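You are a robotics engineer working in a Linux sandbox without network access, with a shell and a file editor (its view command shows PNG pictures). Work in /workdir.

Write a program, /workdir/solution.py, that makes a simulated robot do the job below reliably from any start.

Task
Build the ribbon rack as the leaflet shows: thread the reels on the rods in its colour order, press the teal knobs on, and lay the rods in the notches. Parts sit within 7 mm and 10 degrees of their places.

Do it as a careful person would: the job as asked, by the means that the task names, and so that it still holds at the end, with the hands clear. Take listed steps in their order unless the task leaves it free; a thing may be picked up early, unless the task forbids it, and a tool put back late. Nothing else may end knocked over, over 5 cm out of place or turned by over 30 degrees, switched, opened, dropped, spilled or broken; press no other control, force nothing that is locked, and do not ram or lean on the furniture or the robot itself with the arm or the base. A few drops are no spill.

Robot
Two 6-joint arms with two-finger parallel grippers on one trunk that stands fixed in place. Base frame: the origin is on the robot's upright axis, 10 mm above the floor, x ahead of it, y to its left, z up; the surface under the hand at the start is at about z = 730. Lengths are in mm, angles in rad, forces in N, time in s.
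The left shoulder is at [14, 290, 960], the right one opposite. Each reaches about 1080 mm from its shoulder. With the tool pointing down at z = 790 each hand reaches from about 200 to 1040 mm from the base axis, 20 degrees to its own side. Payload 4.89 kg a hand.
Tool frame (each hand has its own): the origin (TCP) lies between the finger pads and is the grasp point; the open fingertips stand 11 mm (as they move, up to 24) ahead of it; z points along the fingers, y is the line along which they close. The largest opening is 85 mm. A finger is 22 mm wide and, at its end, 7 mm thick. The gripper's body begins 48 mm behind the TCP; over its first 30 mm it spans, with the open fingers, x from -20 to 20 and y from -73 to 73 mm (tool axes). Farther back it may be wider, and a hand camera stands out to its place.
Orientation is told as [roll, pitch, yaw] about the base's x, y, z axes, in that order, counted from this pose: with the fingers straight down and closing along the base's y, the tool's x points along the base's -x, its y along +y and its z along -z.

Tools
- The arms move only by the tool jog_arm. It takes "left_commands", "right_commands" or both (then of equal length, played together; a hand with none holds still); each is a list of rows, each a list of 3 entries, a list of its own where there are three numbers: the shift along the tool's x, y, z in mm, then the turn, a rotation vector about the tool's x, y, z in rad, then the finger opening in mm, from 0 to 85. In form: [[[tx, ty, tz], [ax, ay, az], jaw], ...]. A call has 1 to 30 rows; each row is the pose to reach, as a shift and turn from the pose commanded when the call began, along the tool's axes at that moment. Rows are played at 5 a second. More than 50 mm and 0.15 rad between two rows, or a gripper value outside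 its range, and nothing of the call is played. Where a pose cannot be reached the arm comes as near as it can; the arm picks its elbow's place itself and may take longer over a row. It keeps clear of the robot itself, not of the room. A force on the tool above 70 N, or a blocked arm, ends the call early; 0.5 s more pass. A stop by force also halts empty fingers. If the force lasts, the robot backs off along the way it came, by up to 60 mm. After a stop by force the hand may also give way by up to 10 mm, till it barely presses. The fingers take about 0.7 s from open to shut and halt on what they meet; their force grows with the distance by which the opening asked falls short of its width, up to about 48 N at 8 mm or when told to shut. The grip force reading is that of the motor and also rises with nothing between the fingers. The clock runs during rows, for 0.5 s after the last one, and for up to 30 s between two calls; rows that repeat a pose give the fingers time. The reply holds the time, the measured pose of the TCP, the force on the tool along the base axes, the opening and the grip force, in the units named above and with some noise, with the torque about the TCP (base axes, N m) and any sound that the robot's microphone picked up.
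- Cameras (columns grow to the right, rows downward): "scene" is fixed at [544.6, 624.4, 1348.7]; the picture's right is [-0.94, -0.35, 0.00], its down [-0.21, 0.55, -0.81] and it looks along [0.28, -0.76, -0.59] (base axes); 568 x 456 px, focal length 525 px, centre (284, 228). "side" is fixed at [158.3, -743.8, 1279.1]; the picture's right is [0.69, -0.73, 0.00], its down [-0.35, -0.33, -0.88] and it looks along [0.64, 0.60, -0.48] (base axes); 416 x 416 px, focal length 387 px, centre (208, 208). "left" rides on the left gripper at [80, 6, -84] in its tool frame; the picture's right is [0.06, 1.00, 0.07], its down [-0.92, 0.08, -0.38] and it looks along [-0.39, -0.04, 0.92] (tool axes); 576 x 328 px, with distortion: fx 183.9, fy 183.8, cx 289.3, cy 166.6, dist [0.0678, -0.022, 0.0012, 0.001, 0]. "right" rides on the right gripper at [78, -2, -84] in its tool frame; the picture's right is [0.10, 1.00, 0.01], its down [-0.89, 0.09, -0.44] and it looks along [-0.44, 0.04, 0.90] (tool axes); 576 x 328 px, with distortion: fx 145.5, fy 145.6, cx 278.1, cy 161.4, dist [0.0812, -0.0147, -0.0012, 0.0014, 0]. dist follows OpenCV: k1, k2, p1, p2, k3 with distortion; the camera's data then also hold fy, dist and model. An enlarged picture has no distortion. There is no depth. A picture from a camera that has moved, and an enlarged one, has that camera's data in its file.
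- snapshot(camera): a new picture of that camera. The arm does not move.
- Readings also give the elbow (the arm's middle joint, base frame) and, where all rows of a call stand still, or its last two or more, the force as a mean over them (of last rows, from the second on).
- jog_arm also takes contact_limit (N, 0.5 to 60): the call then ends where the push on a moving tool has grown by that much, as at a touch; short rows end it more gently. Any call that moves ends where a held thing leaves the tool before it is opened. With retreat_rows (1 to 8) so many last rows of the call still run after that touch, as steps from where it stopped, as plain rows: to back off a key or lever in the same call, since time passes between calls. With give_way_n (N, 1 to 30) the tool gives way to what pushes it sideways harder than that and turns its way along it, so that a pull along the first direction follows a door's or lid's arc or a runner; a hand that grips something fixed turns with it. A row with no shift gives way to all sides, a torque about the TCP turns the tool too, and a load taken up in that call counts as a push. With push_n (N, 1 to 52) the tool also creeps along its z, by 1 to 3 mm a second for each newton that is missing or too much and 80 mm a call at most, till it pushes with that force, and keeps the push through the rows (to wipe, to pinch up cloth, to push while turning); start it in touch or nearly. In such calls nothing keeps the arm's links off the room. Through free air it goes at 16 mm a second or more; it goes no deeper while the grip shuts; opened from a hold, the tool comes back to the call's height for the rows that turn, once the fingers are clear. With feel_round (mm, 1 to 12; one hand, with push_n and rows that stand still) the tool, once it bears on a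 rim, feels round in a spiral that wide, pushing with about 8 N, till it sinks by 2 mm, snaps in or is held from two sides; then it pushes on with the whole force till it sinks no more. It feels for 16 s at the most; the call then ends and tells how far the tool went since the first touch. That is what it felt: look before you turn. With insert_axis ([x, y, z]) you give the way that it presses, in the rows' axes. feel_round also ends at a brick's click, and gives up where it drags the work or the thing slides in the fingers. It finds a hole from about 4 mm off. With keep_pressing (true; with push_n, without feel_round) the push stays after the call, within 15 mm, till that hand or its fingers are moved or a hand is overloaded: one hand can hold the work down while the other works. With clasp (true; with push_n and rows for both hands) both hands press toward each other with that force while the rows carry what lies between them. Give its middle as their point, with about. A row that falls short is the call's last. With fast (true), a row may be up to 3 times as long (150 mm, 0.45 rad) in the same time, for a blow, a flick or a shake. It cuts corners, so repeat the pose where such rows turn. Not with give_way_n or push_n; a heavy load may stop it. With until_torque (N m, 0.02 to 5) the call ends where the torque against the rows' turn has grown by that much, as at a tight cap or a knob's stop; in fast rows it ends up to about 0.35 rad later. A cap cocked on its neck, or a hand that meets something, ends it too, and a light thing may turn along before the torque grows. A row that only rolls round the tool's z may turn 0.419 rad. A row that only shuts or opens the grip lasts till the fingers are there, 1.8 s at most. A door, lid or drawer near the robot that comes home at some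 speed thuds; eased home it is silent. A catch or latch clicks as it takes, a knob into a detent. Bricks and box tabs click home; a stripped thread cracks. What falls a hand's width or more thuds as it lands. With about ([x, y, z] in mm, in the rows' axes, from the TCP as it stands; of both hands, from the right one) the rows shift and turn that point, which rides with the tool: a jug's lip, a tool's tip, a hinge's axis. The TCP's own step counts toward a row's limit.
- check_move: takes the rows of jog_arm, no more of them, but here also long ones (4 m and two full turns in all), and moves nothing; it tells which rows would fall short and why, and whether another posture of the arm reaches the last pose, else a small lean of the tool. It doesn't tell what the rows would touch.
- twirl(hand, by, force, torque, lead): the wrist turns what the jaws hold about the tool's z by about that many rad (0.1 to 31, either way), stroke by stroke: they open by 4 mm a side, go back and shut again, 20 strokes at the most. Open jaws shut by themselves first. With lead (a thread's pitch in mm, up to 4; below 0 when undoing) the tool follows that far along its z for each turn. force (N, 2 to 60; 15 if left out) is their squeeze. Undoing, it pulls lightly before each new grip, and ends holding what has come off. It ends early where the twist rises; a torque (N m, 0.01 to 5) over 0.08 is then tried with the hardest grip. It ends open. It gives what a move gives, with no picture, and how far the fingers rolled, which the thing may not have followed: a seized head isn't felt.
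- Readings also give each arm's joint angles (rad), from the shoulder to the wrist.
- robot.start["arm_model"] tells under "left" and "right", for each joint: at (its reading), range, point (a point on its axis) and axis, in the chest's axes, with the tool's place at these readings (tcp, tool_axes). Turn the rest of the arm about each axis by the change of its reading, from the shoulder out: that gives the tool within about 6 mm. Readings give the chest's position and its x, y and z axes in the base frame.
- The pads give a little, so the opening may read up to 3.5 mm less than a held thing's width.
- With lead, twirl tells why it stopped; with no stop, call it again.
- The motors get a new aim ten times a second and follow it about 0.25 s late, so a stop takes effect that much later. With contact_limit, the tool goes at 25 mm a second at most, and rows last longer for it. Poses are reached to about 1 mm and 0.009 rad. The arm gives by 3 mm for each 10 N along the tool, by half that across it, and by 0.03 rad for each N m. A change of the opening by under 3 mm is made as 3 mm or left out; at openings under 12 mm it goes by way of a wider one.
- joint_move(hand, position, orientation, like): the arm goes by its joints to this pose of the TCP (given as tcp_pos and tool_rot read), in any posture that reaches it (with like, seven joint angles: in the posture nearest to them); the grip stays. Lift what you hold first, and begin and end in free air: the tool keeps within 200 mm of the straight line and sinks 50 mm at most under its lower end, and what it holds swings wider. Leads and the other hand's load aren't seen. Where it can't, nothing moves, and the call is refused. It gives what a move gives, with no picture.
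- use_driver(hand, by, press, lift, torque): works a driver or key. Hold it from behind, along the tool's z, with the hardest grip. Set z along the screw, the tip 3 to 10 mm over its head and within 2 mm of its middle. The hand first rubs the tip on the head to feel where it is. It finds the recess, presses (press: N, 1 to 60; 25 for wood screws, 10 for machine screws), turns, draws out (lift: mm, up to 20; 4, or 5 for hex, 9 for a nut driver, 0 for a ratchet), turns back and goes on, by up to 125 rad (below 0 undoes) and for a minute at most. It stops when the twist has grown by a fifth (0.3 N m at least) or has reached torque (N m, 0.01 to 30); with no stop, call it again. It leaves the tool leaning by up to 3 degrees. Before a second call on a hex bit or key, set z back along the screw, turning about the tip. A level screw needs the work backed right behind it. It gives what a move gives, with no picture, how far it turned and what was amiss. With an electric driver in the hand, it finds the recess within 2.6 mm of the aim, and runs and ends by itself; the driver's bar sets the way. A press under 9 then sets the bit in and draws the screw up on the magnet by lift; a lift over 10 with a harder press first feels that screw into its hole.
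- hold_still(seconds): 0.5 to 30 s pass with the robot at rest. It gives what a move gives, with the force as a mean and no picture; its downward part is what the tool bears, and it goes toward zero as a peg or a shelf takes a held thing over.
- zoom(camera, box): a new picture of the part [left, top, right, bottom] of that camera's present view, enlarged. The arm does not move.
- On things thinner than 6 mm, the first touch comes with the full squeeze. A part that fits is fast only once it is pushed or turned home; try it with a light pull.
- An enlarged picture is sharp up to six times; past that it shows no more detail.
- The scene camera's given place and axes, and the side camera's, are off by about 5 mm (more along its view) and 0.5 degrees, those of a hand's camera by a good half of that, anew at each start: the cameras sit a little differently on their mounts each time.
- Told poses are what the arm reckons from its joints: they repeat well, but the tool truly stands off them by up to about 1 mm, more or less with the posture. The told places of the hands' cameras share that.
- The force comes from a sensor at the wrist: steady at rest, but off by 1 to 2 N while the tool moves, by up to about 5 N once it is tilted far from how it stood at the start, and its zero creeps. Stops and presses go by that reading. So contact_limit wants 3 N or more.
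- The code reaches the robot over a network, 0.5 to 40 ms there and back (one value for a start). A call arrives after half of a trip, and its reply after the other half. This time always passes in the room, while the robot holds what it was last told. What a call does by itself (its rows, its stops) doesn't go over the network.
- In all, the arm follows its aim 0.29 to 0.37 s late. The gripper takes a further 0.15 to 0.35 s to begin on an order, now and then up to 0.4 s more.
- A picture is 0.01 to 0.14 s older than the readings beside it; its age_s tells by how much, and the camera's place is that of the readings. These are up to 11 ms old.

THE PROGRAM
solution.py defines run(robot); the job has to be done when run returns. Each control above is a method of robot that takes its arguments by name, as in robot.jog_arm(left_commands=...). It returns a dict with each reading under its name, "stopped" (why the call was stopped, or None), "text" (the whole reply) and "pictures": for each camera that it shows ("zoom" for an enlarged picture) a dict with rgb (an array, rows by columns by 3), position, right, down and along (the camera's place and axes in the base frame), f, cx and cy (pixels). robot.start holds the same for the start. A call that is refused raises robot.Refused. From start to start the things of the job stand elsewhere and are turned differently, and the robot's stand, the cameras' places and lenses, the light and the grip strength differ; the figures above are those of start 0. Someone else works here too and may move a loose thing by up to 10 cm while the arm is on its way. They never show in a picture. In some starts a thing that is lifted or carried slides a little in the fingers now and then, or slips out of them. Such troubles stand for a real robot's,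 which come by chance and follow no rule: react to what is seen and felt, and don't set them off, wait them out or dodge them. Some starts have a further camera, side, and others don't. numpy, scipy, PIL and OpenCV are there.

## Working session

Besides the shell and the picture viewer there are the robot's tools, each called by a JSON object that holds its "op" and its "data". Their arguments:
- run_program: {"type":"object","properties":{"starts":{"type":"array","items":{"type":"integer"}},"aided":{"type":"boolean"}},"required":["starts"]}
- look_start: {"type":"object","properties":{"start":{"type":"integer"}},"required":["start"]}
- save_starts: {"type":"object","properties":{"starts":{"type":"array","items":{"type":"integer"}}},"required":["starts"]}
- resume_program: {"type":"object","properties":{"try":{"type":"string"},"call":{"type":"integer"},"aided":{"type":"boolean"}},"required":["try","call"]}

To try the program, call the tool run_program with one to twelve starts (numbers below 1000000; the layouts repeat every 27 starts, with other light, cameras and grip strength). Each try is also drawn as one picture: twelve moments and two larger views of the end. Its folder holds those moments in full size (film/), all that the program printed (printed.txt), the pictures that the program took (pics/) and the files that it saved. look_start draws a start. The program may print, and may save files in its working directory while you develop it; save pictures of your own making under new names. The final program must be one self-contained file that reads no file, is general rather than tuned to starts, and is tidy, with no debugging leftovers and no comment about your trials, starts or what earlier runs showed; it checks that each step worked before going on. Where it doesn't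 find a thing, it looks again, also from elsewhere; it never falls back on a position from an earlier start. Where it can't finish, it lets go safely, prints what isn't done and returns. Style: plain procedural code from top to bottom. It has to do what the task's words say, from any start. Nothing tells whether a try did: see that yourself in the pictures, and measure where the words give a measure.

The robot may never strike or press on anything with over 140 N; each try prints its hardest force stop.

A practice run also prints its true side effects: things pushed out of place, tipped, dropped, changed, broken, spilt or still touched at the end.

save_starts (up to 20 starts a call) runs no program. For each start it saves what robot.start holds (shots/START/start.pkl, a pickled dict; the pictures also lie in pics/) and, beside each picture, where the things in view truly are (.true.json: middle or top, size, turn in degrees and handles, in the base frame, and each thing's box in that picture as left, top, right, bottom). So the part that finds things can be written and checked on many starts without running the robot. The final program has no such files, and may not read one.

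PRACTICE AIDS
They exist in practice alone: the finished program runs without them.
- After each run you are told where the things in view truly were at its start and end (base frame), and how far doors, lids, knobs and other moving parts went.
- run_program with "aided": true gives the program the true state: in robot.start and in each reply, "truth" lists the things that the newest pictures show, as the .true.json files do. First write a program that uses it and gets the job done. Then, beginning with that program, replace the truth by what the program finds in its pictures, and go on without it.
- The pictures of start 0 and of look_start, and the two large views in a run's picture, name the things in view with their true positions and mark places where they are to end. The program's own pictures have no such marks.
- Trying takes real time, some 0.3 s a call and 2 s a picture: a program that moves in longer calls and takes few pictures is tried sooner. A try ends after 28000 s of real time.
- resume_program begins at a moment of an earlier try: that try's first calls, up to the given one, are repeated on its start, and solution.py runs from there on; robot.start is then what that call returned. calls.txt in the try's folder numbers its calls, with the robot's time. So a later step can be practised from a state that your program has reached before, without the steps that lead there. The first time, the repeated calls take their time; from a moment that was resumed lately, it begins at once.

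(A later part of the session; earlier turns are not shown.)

```bash
cd /workdir && ls -la . src && cat build.sh dbg.py && cat src/a_head.py src/b_geom.py
```

```text
.:
total 156
drwxr-xr-x  9 agent agent  4096 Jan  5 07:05 .
drwxr-xr-x 22 root  root   4096 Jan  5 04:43 ..
drwxr-xr-x  2 agent agent  4096 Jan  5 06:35 __pycache__
-rwxr-xr-x  1 agent agent   299 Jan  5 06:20 build.sh
-rw-r--r--  1 agent agent   368 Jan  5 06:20 dbg.py
-rw-r--r--  1 agent agent  2149 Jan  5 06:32 dev.py
-rw-r--r--  1 agent agent   457 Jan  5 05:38 fix0.pkl
-rw-r--r--  1 agent agent   734 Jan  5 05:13 lib0.py
-rw-r--r--  1 agent agent  1827 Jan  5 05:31 lib1.py
-rw-r--r--  1 agent agent  1277 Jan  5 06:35 m_survey.py
-rw-r--r--  1 agent agent   819 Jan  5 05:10 mont.py
-rw-r--r--  1 agent agent   838 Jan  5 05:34 o.py
-rw-r--r--  1 agent agent  1351 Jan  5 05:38 pf.py
drwxr-xr-x  2 agent agent  4096 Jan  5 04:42 pics
drwxr-xr-x 20 agent agent  4096 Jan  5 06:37 runs
drwxr-xr-x 42 agent agent  4096 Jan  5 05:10 shots
-rw-r--r--  1 agent agent 33386 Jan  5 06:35 solution.py
drwxr-xr-x  2 agent agent  4096 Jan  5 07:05 src
drwxr-xr-x  3 agent agent  4096 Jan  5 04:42 start0
-rw-r--r--  1 agent agent  1371 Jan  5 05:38 t1.py
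-rw-r--r--  1 agent agent  1069 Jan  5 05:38 t2.py
-rw-r--r--  1 agent agent  2544 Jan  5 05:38 t3.py
-rw-r--r--  1 agent agent  1535 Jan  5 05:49 t4.py
-rw-r--r--  1 agent agent  1004 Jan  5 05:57 t5.py
-rw-r--r--  1 agent agent   510 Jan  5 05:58 t6.py
-rw-r--r--  1 agent agent  1616 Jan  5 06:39 t7.py
-rw-r--r--  1 agent agent   789 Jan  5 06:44 t8.py
-rw-r--r--  1 agent agent  1875 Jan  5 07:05 t9.py
-rw-r--r--  1 agent agent   346 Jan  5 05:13 tr.py
drwxr-xr-x  2 agent agent  4096 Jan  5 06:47 v

src:
total 72
drwxr-xr-x 2 agent agent  4096 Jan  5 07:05 .
drwxr-xr-x 9 agent agent  4096 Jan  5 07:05 ..
-rw-r--r-- 1 agent agent  3638 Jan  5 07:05 a_head.py
-rw-r--r-- 1 agent agent  4173 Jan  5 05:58 b_geom.py
-rw-r--r-- 1 agent agent 10820 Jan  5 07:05 c_see.py
-rw-r--r-- 1 agent agent  7737 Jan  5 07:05 d_find.py
-rw-r--r-- 1 agent agent  5265 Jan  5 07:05 e_arm.py
-rw-r--r-- 1 agent agent  3774 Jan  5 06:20 f_move.py
-rw-r--r-- 1 agent agent  7670 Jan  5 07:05 g_survey.py
-rw-r--r-- 1 agent agent  9507 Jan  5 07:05 h_plan.py
#!/bin/bash
# usage: build.sh [main file] ; FINAL=1 strips debug lines
cd /workdir
main=${1:-src/z_main.py}
if [ -n "$FINAL" ]; then cat src/[a-y]_*.py $main | grep -v '# dbg' > solution.py
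else cat src/[a-y]_*.py dbg.py $main > solution.py; fi
python -m py_compile solution.py && wc -l solution.py


import pickle, time as _time
np.set_printoptions(precision=2, suppress=True, linewidth=200)
def note(*a):
    a = [round(float(x), 2) if isinstance(x, (float, np.floating)) else x for x in a]
    with open("log.txt", "a") as f: print("%6.1f" % job.get("reading", {}).get("time", 0), *a, file=f)
def dump(name, what):
    pickle.dump(what, open(name + ".pkl", "wb"))
"""Build the ribbon rack: sides into the base, reels onto the rods, knobs on, rods into the notches."""
import itertools

import cv2
import numpy as np
from scipy import ndimage
from scipy.optimize import least_squares, linear_sum_assignment
from scipy.spatial import cKDTree
from scipy.spatial.transform import Rotation

HANDS = ("left", "right")
OTHER = {"left": "right", "right": "left"}
OUTWARD = {"left": 1, "right": -1}
X, Y, Z = np.eye(3)
FINGERS_DOWN = np.diag([-1.0, 1.0, -1.0])


def rectangle(x0, x1, y0, y1, z):
    return [(x0, y0, z), (x1, y0, z), (x1, y1, z), (x0, y1, z)]


def reel_shape(radius):
    return {"drums": [(radius, -8.8, 8.8)], "pitch": 3, "finish": "any",
            "circles": [(r, z) for r in (5.9, 9.45, radius - 3.05, radius) for z in (-8.8, 8.8)],
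            "spots": [((radius / 2 + 3.2) * np.cos(k), (radius / 2 + 3.2) * np.sin(k), 8.8) for k in range(25)]}


# The kit's proportions in mm. Its actual size is measured as one factor, job["scale"].
SIDE_OUTLINE = [(-70, 0), (-70, 50.3), (-64, 56.3), (-47, 56.3), (-44, 53.3), (-44, 32.8), (-28, 32.8), (-28, 53.3),
                (-25, 56.3), (-8, 56.3), (13, 91.3), (25, 91.3), (28, 88.3), (28, 67.8), (44, 67.8), (44, 88.3),
                (47, 91.3), (64, 91.3), (70, 85.3), (70, 0), (40, 0), (40, -14), (-40, -14), (-40, 0)]
SHAPES = {
    "ribbon": reel_shape(25),
    "twine": reel_shape(20),
    "rod": {"drums": [(16, 0, 12), (7.1, 12, 25.3), (12, 25.3, 28.3), (4.9, 28.3, 147.5)], "pitch": 2.5,
            "circles": [(15.7, 0.5), (15.7, 12), (12, 25.3), (12, 28.3), (3.2, 150)],
            "finish": "wood", "spots": [(0, 0, z) for z in range(5, 145, 10)]},
    "knob": {"drums": [(12, 0, 3), (7.5, 3, 16), (16, 16.3, 27.7)], "pitch": 2,
             "circles": [(5.2, 0), (12, 0), (12, 3), (15.7, 16.3), (15.7, 27.7)],
             "finish": "teal", "spots": rectangle(-7, 7, -7, 7, 22)},
    "side": {"plates": [(SIDE_OUTLINE, 4)], "pitch": 4,
             "loops": [[(x, y, z) for y, z in SIDE_OUTLINE] for x in (-4, 4)],
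             "finish": "wood", "spots": [(0, y, z) for y in (-57, -15, 15, 57) for z in (20, 45)]},
    "base": {"blocks": [((-85, -75, -18), (85, 75, 0))], "pitch": 4,
             "loops": [rectangle(-85, 85, -75, 75, 0), rectangle(-40, 40, -75, -57.6, 0),
                       rectangle(60.6, 69.4, -40.5, 40.5, 0), rectangle(-69.4, -60.6, -40.5, 40.5, 0)],
             "finish": "pink", "spots": [(x, y, 0) for x in range(-35, 36, 10) for y in (-71, -61)]},
    "board": {"blocks": [((-121, -204, -8), (121, 123, 0)), ((-40, 66, 0), (40, 94, 10.5))], "drums": [(23, 0, 7.5)],
              "circles": [(17.5, 7.5), (23, 7.5)], "loops": [rectangle(-121, 121, -204, 123, 0)], "pitch": 5,
              "finish": "wood", "spots": rectangle(-100, 100, -180, 100, 0) + rectangle(-50, 50, -100, 30, 0)},
    "leaflet": {"blocks": [((-200, -10, -150), (200, 292, 0))], "pitch": 4,
                "loops": [rectangle(-200, 200, 0, 289, 0), rectangle(71.3, 183, 10.8, 108.8, 0),
                          rectangle(90.5, 163.7, 67.6, 99, 0), rectangle(90.5, 163.7, 23.5, 49, 0)],
                "finish": "print", "spots": rectangle(80, 175, 55, 62, 0)},
}
COLLAR, REEL, KNOB_SEAT, ROD_TIP = 28.2, 18.0, 138.5, 150.0
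SLOTS = [(-65, 0, 0), (65, 0, 0)]
NOTCHES = {"ribbon": (-83.3, 36, 75.1), "twine": (-83.3, -36, 40.1)}
TABLE_HALF_WIDTH = 680
CARD = {"ribbon": (225, 225, 220), "twine": (215, 179, 134)}
COLOURS = {"red": (224, 81, 92), "pink": (230, 163, 187), "yellow": (230, 207, 84),
           "green": (127, 200, 162), "blue": (114, 167, 216), "purple": (170, 139, 210)}
Trouble = RuntimeError
job = {}


# ---------------------------------------------------------------- frames and shapes

def unit(v):
    return v / np.maximum(np.linalg.norm(v, axis=-1, keepdims=True), 1e-9)


def length(v):
    return np.linalg.norm(v, axis=-1)


def turn(vector):
    return cv2.Rodrigues(np.asarray(vector, float))[0]


def turn_vector(axes):
    return Rotation.from_matrix(axes).as_rotvec()


def frame(place=(0, 0, 0), axes=np.eye(3)):
    pose = np.eye(4)
    pose[:3, :3], pose[:3, 3] = axes, place
    return pose


def inverse(pose):
    return frame(-pose[:3, :3].T @ pose[:3, 3], pose[:3, :3].T)


def carry(pose, points):
    return np.asarray(points, float) @ pose[:3, :3].T + pose[:3, 3]


def shifted(pose, by):
    return frame(pose[:3, 3] + by, pose[:3, :3])


def swing(start, end):
    """The smallest rotation that takes one direction to another."""
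    axis = np.cross(start, end)
    if length(axis) < 1e-6:
        return np.eye(3) if start @ end > 0 else turn(np.pi * unit(np.cross(start, [0.6, 0.8, 0.1])))
    return turn(unit(axis) * np.arctan2(length(axis), start @ end))


def heading(angle):
    return np.stack([np.cos(angle), np.sin(angle), np.zeros_like(angle)], axis=-1)


def corner_distance(*overs):
    """Signed distance to a solid, from the overshoots along its independent directions."""
    overs = np.stack(overs, axis=-1)
    return length(np.maximum(overs, 0)) + np.minimum(overs.max(-1), 0)


def outline_distance(outline, points):
    start = np.asarray(outline, float)
    run = np.roll(start, -1, axis=0) - start
    u, v = points[..., :1] - start[:, 0], points[..., 1:] - start[:, 1]
    along = np.clip((u * run[:, 0] + v * run[:, 1]) / (run ** 2).sum(1), 0, 1)
    near = np.sqrt(((u - along * run[:, 0]) ** 2 + (v - along * run[:, 1]) ** 2).min(-1))
    crossed = ((v < 0) != (v < run[:, 1])) & ((u * run[:, 1] < v * run[:, 0]) == (run[:, 1] > 0))
    return np.where(crossed.sum(-1) % 2, -near, near)


def solid_distance(shape, points):
    """Signed distance of points, given in the shape's own frame, from its surface."""
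    x, y, z = np.moveaxis(points, -1, 0)
    gaps = [np.full(x.shape, np.inf)]
    for radius, low, high in shape.get("drums", ()):
        gaps.append(corner_distance(np.hypot(x, y) - radius, np.maximum(low - z, z - high)))
    for low, high in shape.get("blocks", ()):
        gaps.append(corner_distance(*np.moveaxis(np.maximum(low - points, points - high), -1, 0)))
    for outline, half in shape.get("plates", ()):
        gaps.append(corner_distance(outline_distance(outline, points[..., 1:]), np.abs(x) - half))
    return np.min(gaps, axis=0)


def shape_edges(shape, pitch, eye=Z):
    """Points along a shape's edges and along its round flanks as the eye sees them, and their directions."""
    points, ways, lines = [np.empty((0, 3))], [np.empty((0, 3))], []
    for radius, z in shape.get("circles", ()):
        angles = np.linspace(0, 2 * np.pi, max(16, int(6.3 * radius / pitch)), endpoint=False)
        points.append(radius * heading(angles) + z * Z)
        ways.append(heading(angles + np.pi / 2))
    for loop in shape.get("loops", ()):
        lines += zip(np.array(loop, float), np.roll(loop, -1, axis=0))
    for radius, low, high in shape.get("drums", ()):
        angles = np.arange(4) * np.pi / 2
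        if length(eye[:2]) > radius:
            angles = np.arctan2(eye[1], eye[0]) + np.arccos(radius / length(eye[:2])) * np.array([-1, 1])
        lines += [(radius * heading(a) + low * Z, radius * heading(a) + high * Z) for a in angles]
    for start, end in lines:
        count = int(length(end - start) / pitch)
        points.append(start + np.outer((np.arange(count) + 0.5) / max(count, 1), end - start))
        ways.append(np.tile(unit(end - start), (count, 1)))
    return np.vstack(points), np.vstack(ways)


def hidden_by(shape, points, eye, margin=-0.1):
    """Which points the shape hides from the eye, all in the shape's frame."""
    steps = np.array([0.7, 1.5, 2.5, 4, 6, 8, 10, 12, 14, 17, 20, 24, 28, 33, 39, 46, 54, 63, 74, 90])
    sight = points[:, None] + unit(eye - points)[:, None] * steps[:, None]
    return (solid_distance(shape, sight) < margin).any(1)
```

```bash
cd /workdir && cat src/c_see.py src/d_find.py
```

```text
# ---------------------------------------------------------------- pictures

def told_camera(picture):
    axes = np.column_stack([picture["right"], picture["down"], picture["along"]])
    return frame(picture["position"], Rotation.from_matrix(axes).as_matrix())


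def camera_of(view):
    return view["told"] @ job["camera_fix"][view["hand"]]


def project(view, points):
    local = carry(inverse(camera_of(view)), points)
    return local[..., :2] / np.maximum(local[..., 2:], 1e-3) * view["f"] + view["centre"]


def rays(view, pixels):
    local = np.concatenate([(pixels - view["centre"]) / view["f"], np.ones_like(pixels[..., :1])], axis=-1)
    return local @ camera_of(view)[:3, :3].T


def in_view(view, pixels):
    rows, columns = view["valid"].shape
    u, v = np.clip(pixels[..., 0], 0, columns - 1), np.clip(pixels[..., 1], 0, rows - 1)
    return view["valid"][v.astype(int), u.astype(int)]


def colours_at(view, points):
    pixels = project(view, points)
    pixels = np.round(pixels[in_view(view, pixels)]).astype(int)
    return view["rgb"][pixels[:, 1], pixels[:, 0]].astype(float)


def has_finish(colours, finish):
    r, g, b = np.moveaxis(np.asarray(colours, float), -1, 0)
    return {"wood": (b < 0.88 * r) & (b < g) & (g < 1.03 * r), "pink": (r > 1.04 * g) & (b > 0.84 * g),
            "teal": (g > 1.2 * r) & (b > 0.8 * g) & (b < 1.25 * g), "print": r > 0.9 * g, "any": r >= 0}[finish]


def edge_key(pixels, angles):
    """Place and direction of an edge as one point, so that near means alike in both."""
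    return np.column_stack([pixels, 4 * np.cos(2 * angles), 4 * np.sin(2 * angles)])


def make_view(hand, picture, valid=None):
    """A picture together with its colour edges, located to a fraction of a pixel."""
    rgb = picture["rgb"]
    valid = np.ones(rgb.shape[:2], bool) if valid is None else valid
    valid = ndimage.binary_erosion(valid, iterations=3)
    soft = np.log(cv2.GaussianBlur(rgb.astype(np.float32), (0, 0), 0.9) + 50)
    du, dv = (cv2.Scharr(soft, cv2.CV_32F, *order) / 32 for order in ((1, 0), (0, 1)))
    uu, uv, vv = (du * du).sum(2), (du * dv).sum(2), (dv * dv).sum(2)
    strength = np.sqrt((uu + vv + np.hypot(uu - vv, 2 * uv)) / 2)
    grain = max(0.012, 3.0 * np.percentile(strength[valid], 30))
    v, u = np.nonzero(valid & (strength > np.maximum(grain, 0.2 * cv2.dilate(strength, np.ones((7, 7))))))
    across = np.arctan2(2 * uv[v, u], (uu - vv)[v, u]) / 2
    step = heading(across)[:, :2]
    pixels = np.column_stack([u, v]).astype(float)
    before, after = (ndimage.map_coordinates(strength, (pixels + k * step).T[::-1], order=1) for k in (-1, 1))
    peak = strength[v, u]
    crest = (peak > before) & (peak >= after) & (2 * peak - before - after > 0.12 * peak)
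    pixels += step * ((after - before) / np.maximum(2 * (2 * peak - before - after), 1e-9))[:, None]
    pixels, angles = pixels[crest], across[crest] + np.pi / 2
    return {"hand": hand, "told": told_camera(picture), "f": picture["f"], "rgb": rgb, "valid": valid,
            "centre": np.array([picture["cx"], picture["cy"]]) - 0.5, "pixels": pixels, "angles": angles,
            "tree": cKDTree(edge_key(pixels, angles))}


def stitch(hand, tiles):
    """One wide view from enlarged pictures that were taken from the same place."""
    f = min(tile["f"] for tile in tiles)
    spans = np.array([[(np.array(corner) - [t["cx"], t["cy"]]) / t["f"] for corner in ((0, 0), t["rgb"].shape[1::-1])]
                      for t in tiles])
    centre = -spans.min((0, 1)) * f
    size = tuple((spans.max((0, 1)) * f + centre).astype(int))
    total, weight = np.zeros(size[::-1] + (3,), np.float32), np.zeros(size[::-1], np.float32)
    for tile in tiles:
        k = f / tile["f"]
        warp = np.array([[k, 0, centre[0] - 0.5 - k * (tile["cx"] - 0.5)], [0, k, centre[1] - 0.5 - k * (tile["cy"] - 0.5)]])
        inner = np.pad(np.ones(np.array(tile["rgb"].shape[:2]) - 4, np.uint8), 2)
        share = cv2.warpAffine(cv2.distanceTransform(inner, cv2.DIST_L1, 3), warp, size)
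        image = cv2.warpAffine(tile["rgb"].astype(np.float32), warp, size, flags=cv2.INTER_CUBIC)
        both = (share > 0.5) & (weight > 0.5)
        if both.any():
            image *= np.median((total[both].sum(1) / weight[both] + 1) / (image[both].sum(1) + 1))
        total += image * share[..., None]
        weight += share
    rgb = np.clip(total / np.maximum(weight, 1e-3)[..., None], 0, None).astype(np.uint16)
    return make_view(hand, dict(tiles[0], rgb=rgb, f=f, cx=centre[0], cy=centre[1]), weight > 0.5)


# ---------------------------------------------------------------- fitting shapes to edges

def new_thing(kind, pose=np.eye(4)):
    size = np.full(3, 1.0 if kind == "leaflet" else job["scale"])
    return {"kind": kind, "name": kind, "shape": SHAPES[kind], "pose": pose, "size": size, "match": 0.0}


def points_of(thing, points):
    return carry(thing["pose"], np.asarray(points) * thing["size"])


def own_points(thing, points):
    return carry(inverse(thing["pose"]), points) / thing["size"]


def outline_of(thing):
    if "outline" not in thing["shape"]:
        thing["shape"]["outline"] = shape_edges(thing["shape"], 6)[0]
    return points_of(thing, thing["shape"]["outline"])


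def middle_of(thing):
    points = own_points(thing, outline_of(thing))
    return points_of(thing, (points.min(0) + points.max(0)) / 2)


def rod_shape(reels, knob, rims=True):
    """The shape of a rod with what is on it."""
    drums, circles = list(SHAPES["rod"]["drums"]), list(SHAPES["rod"]["circles"])
    if reels:
        radius, top = reels[0]["shape"]["drums"][0][0], COLLAR + REEL * len(reels)
        drums.append((radius, COLLAR, top))
        if rims:
            circles += [(radius, COLLAR), (radius, top), (radius - 3.05, top), (9.45, top)]
    if knob:
        drums += [(radius, low + KNOB_SEAT, high + KNOB_SEAT) for radius, low, high in SHAPES["knob"]["drums"]]
        circles += [(radius, z + KNOB_SEAT) for radius, z in SHAPES["knob"]["circles"]]
    return {"drums": drums, "circles": circles, "pitch": 2.5, "finish": "any", "spots": SHAPES["rod"]["spots"]}


def distance_to(thing, points):
    return solid_distance(thing["shape"], own_points(thing, points)) * thing["size"][0]


def without(view, things):
    """The view less the parts that these things cover."""
    valid = view["valid"].astype(np.uint8)
    for thing in things:
        if thing["pose"] is not None:
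            points = outline_of(thing)
            points = points[carry(inverse(camera_of(view)), points)[:, 2] > 20]
            if len(points):
                cv2.fillConvexPoly(valid, cv2.convexHull(project(view, points).astype(np.int32)), 0)
    return dict(view, valid=valid > 0)


def colour_of(thing, views, spots):
    colours = np.vstack([colours_at(view, points_of(thing, spots)) for view in views])
    return np.median(colours, axis=0) if len(colours) else np.zeros(3)


def tint(colour):
    """A colour without its brightness."""
    logs = np.log(np.asarray(colour, float) + 10)
    return logs - logs.mean(-1, keepdims=True)


def reel_tint(reel, views):
    """The tint of a reel's label as it would be in white light, judged against the bare card round its hole."""
    hub = 7.7 * heading(np.arange(25.0)) + 8.8 * Z
    tints = [tint(colour_of(reel, [view], reel["shape"]["spots"])) - tint(colour_of(reel, [view], hub))
             for view in views if own_points(reel, camera_of(view)[:3, 3])[2] > 30]
    return np.median(tints or [np.zeros(3)], axis=0) + tint(CARD[reel["kind"]])


def visible_edges(thing, view):
    """The edge points of a thing that a view should show, in the frame of its shape."""
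    eye = own_points(thing, camera_of(view)[:3, 3])
    points, ways = shape_edges(thing["shape"], thing["shape"]["pitch"], eye)
    keep = in_view(view, project(view, points_of(thing, points))) & (length(np.cross(ways, unit(eye - points))) > 0.15)
    keep[keep] = ~hidden_by(thing["shape"], points[keep], eye)
    return points[keep], ways[keep]


def match_edges(view, points, ways):
    """For each edge point: the normal of the sight plane through the nearest like edge, and its distance off it."""
    pixels = project(view, points)
    run = project(view, points + 0.1 * ways) - pixels
    angles = np.arctan2(run[:, 1], run[:, 0])
    eye = camera_of(view)[:3, 3]
    if not len(view["pixels"]):
        return np.zeros_like(points), np.zeros(len(points)), np.full(len(points), 1e3), np.ones(len(points))
    _, nearest = view["tree"].query(edge_key(pixels, angles))
    normals = unit(np.cross(rays(view, view["pixels"][nearest]), ways))
    off = ((points - eye) * normals).sum(1)
    pixel = (points - eye) @ camera_of(view)[:3, 2] / view["f"]
    apart = np.maximum(np.abs(off), (length(view["pixels"][nearest] - pixels) - 1) * pixel)
    apart[np.abs(np.sin(view["angles"][nearest] - angles)) > 0.4] = 1e3
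    return normals, off, apart, pixel


def fit(thing, views, shift=5.0, rise=5.0, tilt=0.0, spin=0.1, grow=0.0, reach=3.0):
    """A copy of the thing, moved within the given freedoms until its edges lie on those in the views.

    Its "match" is the share of its edges that were found.
    """
    thing = dict(thing, match=0.0)
    stiffness = np.diag(1 / np.maximum([shift, shift, rise, tilt, tilt, spin, grow], 1e-5) ** 2)
    moved, rounds = np.zeros(7), int(5 + 3 * np.log(reach))
    fewest = 0.3 * len(shape_edges(thing["shape"], thing["shape"]["pitch"])[0])
    for count in range(rounds):
        if count in (0, rounds - 4):
            edges = [(view, *visible_edges(thing, view)) for view in views]
            edges = [entry for entry in edges if len(entry[1]) >= 20]
            views = [entry[0] for entry in edges]
            if not edges:
                return dict(thing, match=0.0)
        place, axes = thing["pose"][:3, 3], thing["pose"][:3, :3]
        normal, pull, hits = stiffness.copy(), -stiffness @ moved, []
        for view, points, ways in edges:
            arms = points_of(thing, points) - place
            normals, off, apart, pixel = match_edges(view, place + arms, ways @ axes.T)
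            fine = 0.5 * pixel + (0.15 if len(views) == 1 else 0.35)
            weight = 0.2 / fine ** 2 / (1 + (apart / np.maximum(reach * 0.65 ** count, fine)) ** 2) ** 2
            rows = np.column_stack([normals, np.cross(arms, normals), (arms * normals).sum(1)])
            normal += rows.T @ (rows * weight[:, None])
            pull -= rows.T @ (weight * off)
            hits.append(apart < 1.3 * fine)
        step = np.linalg.solve(normal, pull)
        moved += step
        hits = np.concatenate(hits)
        thing.update(pose=frame(place + step[:3], turn(step[3:6]) @ axes),
                     size=thing["size"] * (1 + step[6]), match=hits.sum() / max(len(hits) + 8, fewest))
    return thing


# ---------------------------------------------------------------- searching the table

def edge_slopes(view, finish):
    """For each edge beside such a finish: where its ray runs per mm of fall, and its class (12 headings, or upright)."""
    beside = view["pixels"] + np.multiply.outer([-2, 2], heading(view["angles"] + np.pi / 2)[:, :2])
    u, v = np.moveaxis(beside.round().astype(int), -1, 0)
    sight = rays(view, view["pixels"])
    ahead = rays(view, view["pixels"] + heading(view["angles"])[:, :2])
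    falls = (sight[:, 2] < -0.2) & has_finish(view["rgb"][v, u], finish).any(0)
    slopes = sight[falls, :2] / -sight[falls, 2:]
    run = ahead[falls, :2] / -ahead[falls, 2:] - slopes
    angles = np.arctan2(run[:, 1], run[:, 0])
    upright = np.abs(np.sin(angles - np.arctan2(slopes[:, 1], slopes[:, 0]))) < 0.2
    classes = np.floor(angles * 12 / np.pi).astype(int)
    return (np.vstack([slopes, slopes, slopes[upright]]).astype(np.float32),
            np.concatenate([classes % 12, (classes + 1) % 12, np.full(upright.sum(), 12)]))


def edge_maps(views, slopes, grid, z):
    """How well the views agree that an edge of each class passes over each cell of the grid at this height."""
    rows, columns = grid.shape[:2]
    cell = grid[1, 0, 0] - grid[0, 0, 0]
    total, cover = np.zeros((13, rows, columns), np.uint8), 2.0
    for view, (slope, classes) in zip(views, slopes):
        eye = camera_of(view)[:3, 3]
        i, j = (slope * np.float32((eye[2] - z) / cell) + np.float32((eye - grid[0, 0])[:2] / cell + 0.5)).astype(int).T
        inside = (i > 0) & (i < rows) & (j > 0) & (j < columns)
        total[classes[inside], i[inside], j[inside]] += 1
        cover = cover + in_view(view, project(view, grid[::4, ::4] + z * Z)).astype(np.float32)
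    maps = total / cv2.resize(cover, (columns, rows))
    textures = [cv2.dilate(cv2.blur(layer, (11, 11)), np.ones((9, 9))) for layer in maps]
    return [np.maximum(cv2.GaussianBlur(layer, (0, 0), 0.8) - texture, -0.02) for layer, texture in zip(maps, textures)]


def likely_poses(thing, views, slopes, area, turns, count):
    """Votes and poses of the best places for a thing that keeps its height and lean, with its best turn at each."""
    cell = 2.0 if len(turns) == 1 else 3.0
    grid = np.stack(np.meshgrid(np.arange(*area[0], cell), np.arange(*area[1], cell), 0.0, indexing="ij"), -1)[:, :, 0]
    eye = own_points(thing, thing["pose"][:3, 3] + 1e4 * Z)
    points, ways = shape_edges(thing["shape"], 2 * thing["shape"]["pitch"], eye)
    keep = ~hidden_by(thing["shape"], points, eye)
    points, ways = points_of(thing, points[keep]), ways[keep] @ thing["pose"][:3, :3].T
    upright, level = np.abs(ways[:, 2]) > 0.8, np.abs(ways[:, 2]) < 0.3
    top = points[:, 2].max()
    storeys = np.where(upright, 15 * np.ceil((top - points[:, 2]) / 15), 3 * np.round((top - points[:, 2]) / 3))
    rows, columns = grid.shape[:2]
    rim = int(length(points[:, :2]).max() / cell) + 2
    votes = np.zeros((len(turns), rows, columns), np.float32)
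    for storey in np.unique(storeys[upright | level]):
        maps = [np.pad(layer, rim) for layer in edge_maps(views, slopes, grid, top - storey)]
        here = (upright | level) & (storeys == storey)
        for vote, angle in zip(votes, turns):
            offsets = np.round(points[here] @ turn(angle * Z).T / cell).astype(int) + rim
            classes = np.round((np.arctan2(ways[here, 1], ways[here, 0]) + angle) * 12 / np.pi).astype(int) % 12
            for (i, j, _), layer in zip(offsets, np.where(upright[here], 12, classes)):
                vote += maps[layer][i:i + rows, j:j + columns]
    best = votes.max(0)
    peaks = np.argwhere(best == ndimage.maximum_filter(best, min(rim, 25)))
    peaks = peaks[np.argsort(-best[tuple(peaks.T)])[:count]]
    return [(best[i, j] / len(points), frame(grid[i, j], turn(turns[votes[:, i, j].argmax()] * Z)) @ thing["pose"])
            for i, j in peaks]


def resting_poses(thing, fallen):
    """The ways a thing lies on a surface at the origin: as it is laid out, or after falling over."""
    s, kind = thing["size"][0], thing["kind"]
    if kind in CARD:
        ways = [(thing["shape"]["drums"][0][0], 90)] if fallen else [(8.8, 0)]
    elif kind == "rod" and thing.get("reels"):
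        ways = [(thing["reels"][0]["shape"]["drums"][0][0] - 1, 90)] if fallen else [(0, 0)]
    elif fallen:
        ways = {"knob": [(28, 180), (16, 90), (12, 76)], "rod": [(17, 94), (16, 85)], "side": [(4, 90), (4, -90)]}.get(kind, [])
    elif kind == "leaflet":
        return [frame(8 * Z, turn(-np.pi / 2 * Z) @ turn(np.pi / 3 * X))]
    else:
        ways = [({"knob": 0, "rod": 0, "side": 14, "base": 18, "board": 8}[kind], 0)]
    return [frame(height * s * Z, turn(np.radians(lean) * Y)) for height, lean in ways]


def overlaps(thing, other):
    if "board" in (thing["kind"], other["kind"]):
        return thing["kind"] == other["kind"] and length(middle_of(thing) - middle_of(other)) < 200
    return distance_to(other, middle_of(thing)) < -1 or length(middle_of(thing) - middle_of(other)) < 18


def best_fit(guesses, views, **freedoms):
    return max((fit(guess, views, **freedoms) for guess in guesses), key=lambda thing: thing["match"])


def settle_guess(guess, views):
    """Fit a rough guess. One that matches half is tried again from a little aside, or leaning."""
    kind, middle = guess["kind"], middle_of(guess)
    views = sorted((view for view in views if in_view(view, project(view, outline_of(guess))).mean() > 0.5),
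                   key=lambda view: length(camera_of(view)[:3, 3] - middle))[:6]
    may_lean = len(views) > 1 and kind not in ("base", "board", "leaflet")
    freedoms = dict(shift=15, rise=15, tilt=0.2 * may_lean, grow=0.03 * (kind == "leaflet"))
    thing = fit(guess, views, reach=4, **freedoms)
    if 0.3 < thing["match"] < 0.75 and len(views) > 1:
        nudges = [frame(5 * way) for way in (X, -X, Y, -Y)]
        if kind in CARD:
            nudges = [frame(8 * Z, turn(0.25 * way)) @ frame(-8 * Z) for way in (X, -X, Y, -Y)]
        thing = best_fit([thing] + [dict(thing, pose=thing["pose"] @ nudge) for nudge in nudges], views, **freedoms)
    if not views or not has_finish(colour_of(thing, views, thing["shape"]["spots"]), thing["shape"]["finish"]):
        thing["match"] *= 0.5
    elif kind in CARD:
        if own_points(thing, camera_of(views[0])[:3, 3])[2] < 0:
            thing["pose"] = thing["pose"] @ frame(axes=turn(np.pi * X))
        thing["tint"] = reel_tint(thing, views)
    return thing


def search(thing, views, floors, count, fallen=False, area=((370, 1150), (-680, 680))):
    """Copies of the thing fitted wherever the views may show it on one of the floors, the best first."""
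    slopes = [edge_slopes(view, "wood" if thing["kind"] == "base" else thing["shape"]["finish"]) for view in views]
    guesses, found = [], []
    for rest, floor in itertools.product(resting_poses(thing, fallen), floors):
        turns = {"board": np.arange(0, 360, 2), "leaflet": np.arange(-40, 40, 1.5)}.get(thing["kind"], np.arange(0, 360, 4))
        if "loops" not in thing["shape"] and abs(rest[2, 2]) > 0.99:
            turns = [0.0]
        guesses += likely_poses(dict(thing, pose=shifted(rest, floor * Z)), views, slopes, area, np.radians(turns), count + 12)
    known = placed_things([thing["name"]])
    for _, pose in sorted(guesses, key=lambda guess: -guess[0]):
        guess = dict(thing, pose=pose)
        if not any(overlaps(guess, other) for other in known + [other for other in found if other["match"] > 0.75]):
            found.append(settle_guess(guess, views))
        if len(found) == count:
            break
    return sorted(found, key=lambda other: -other["match"])
```

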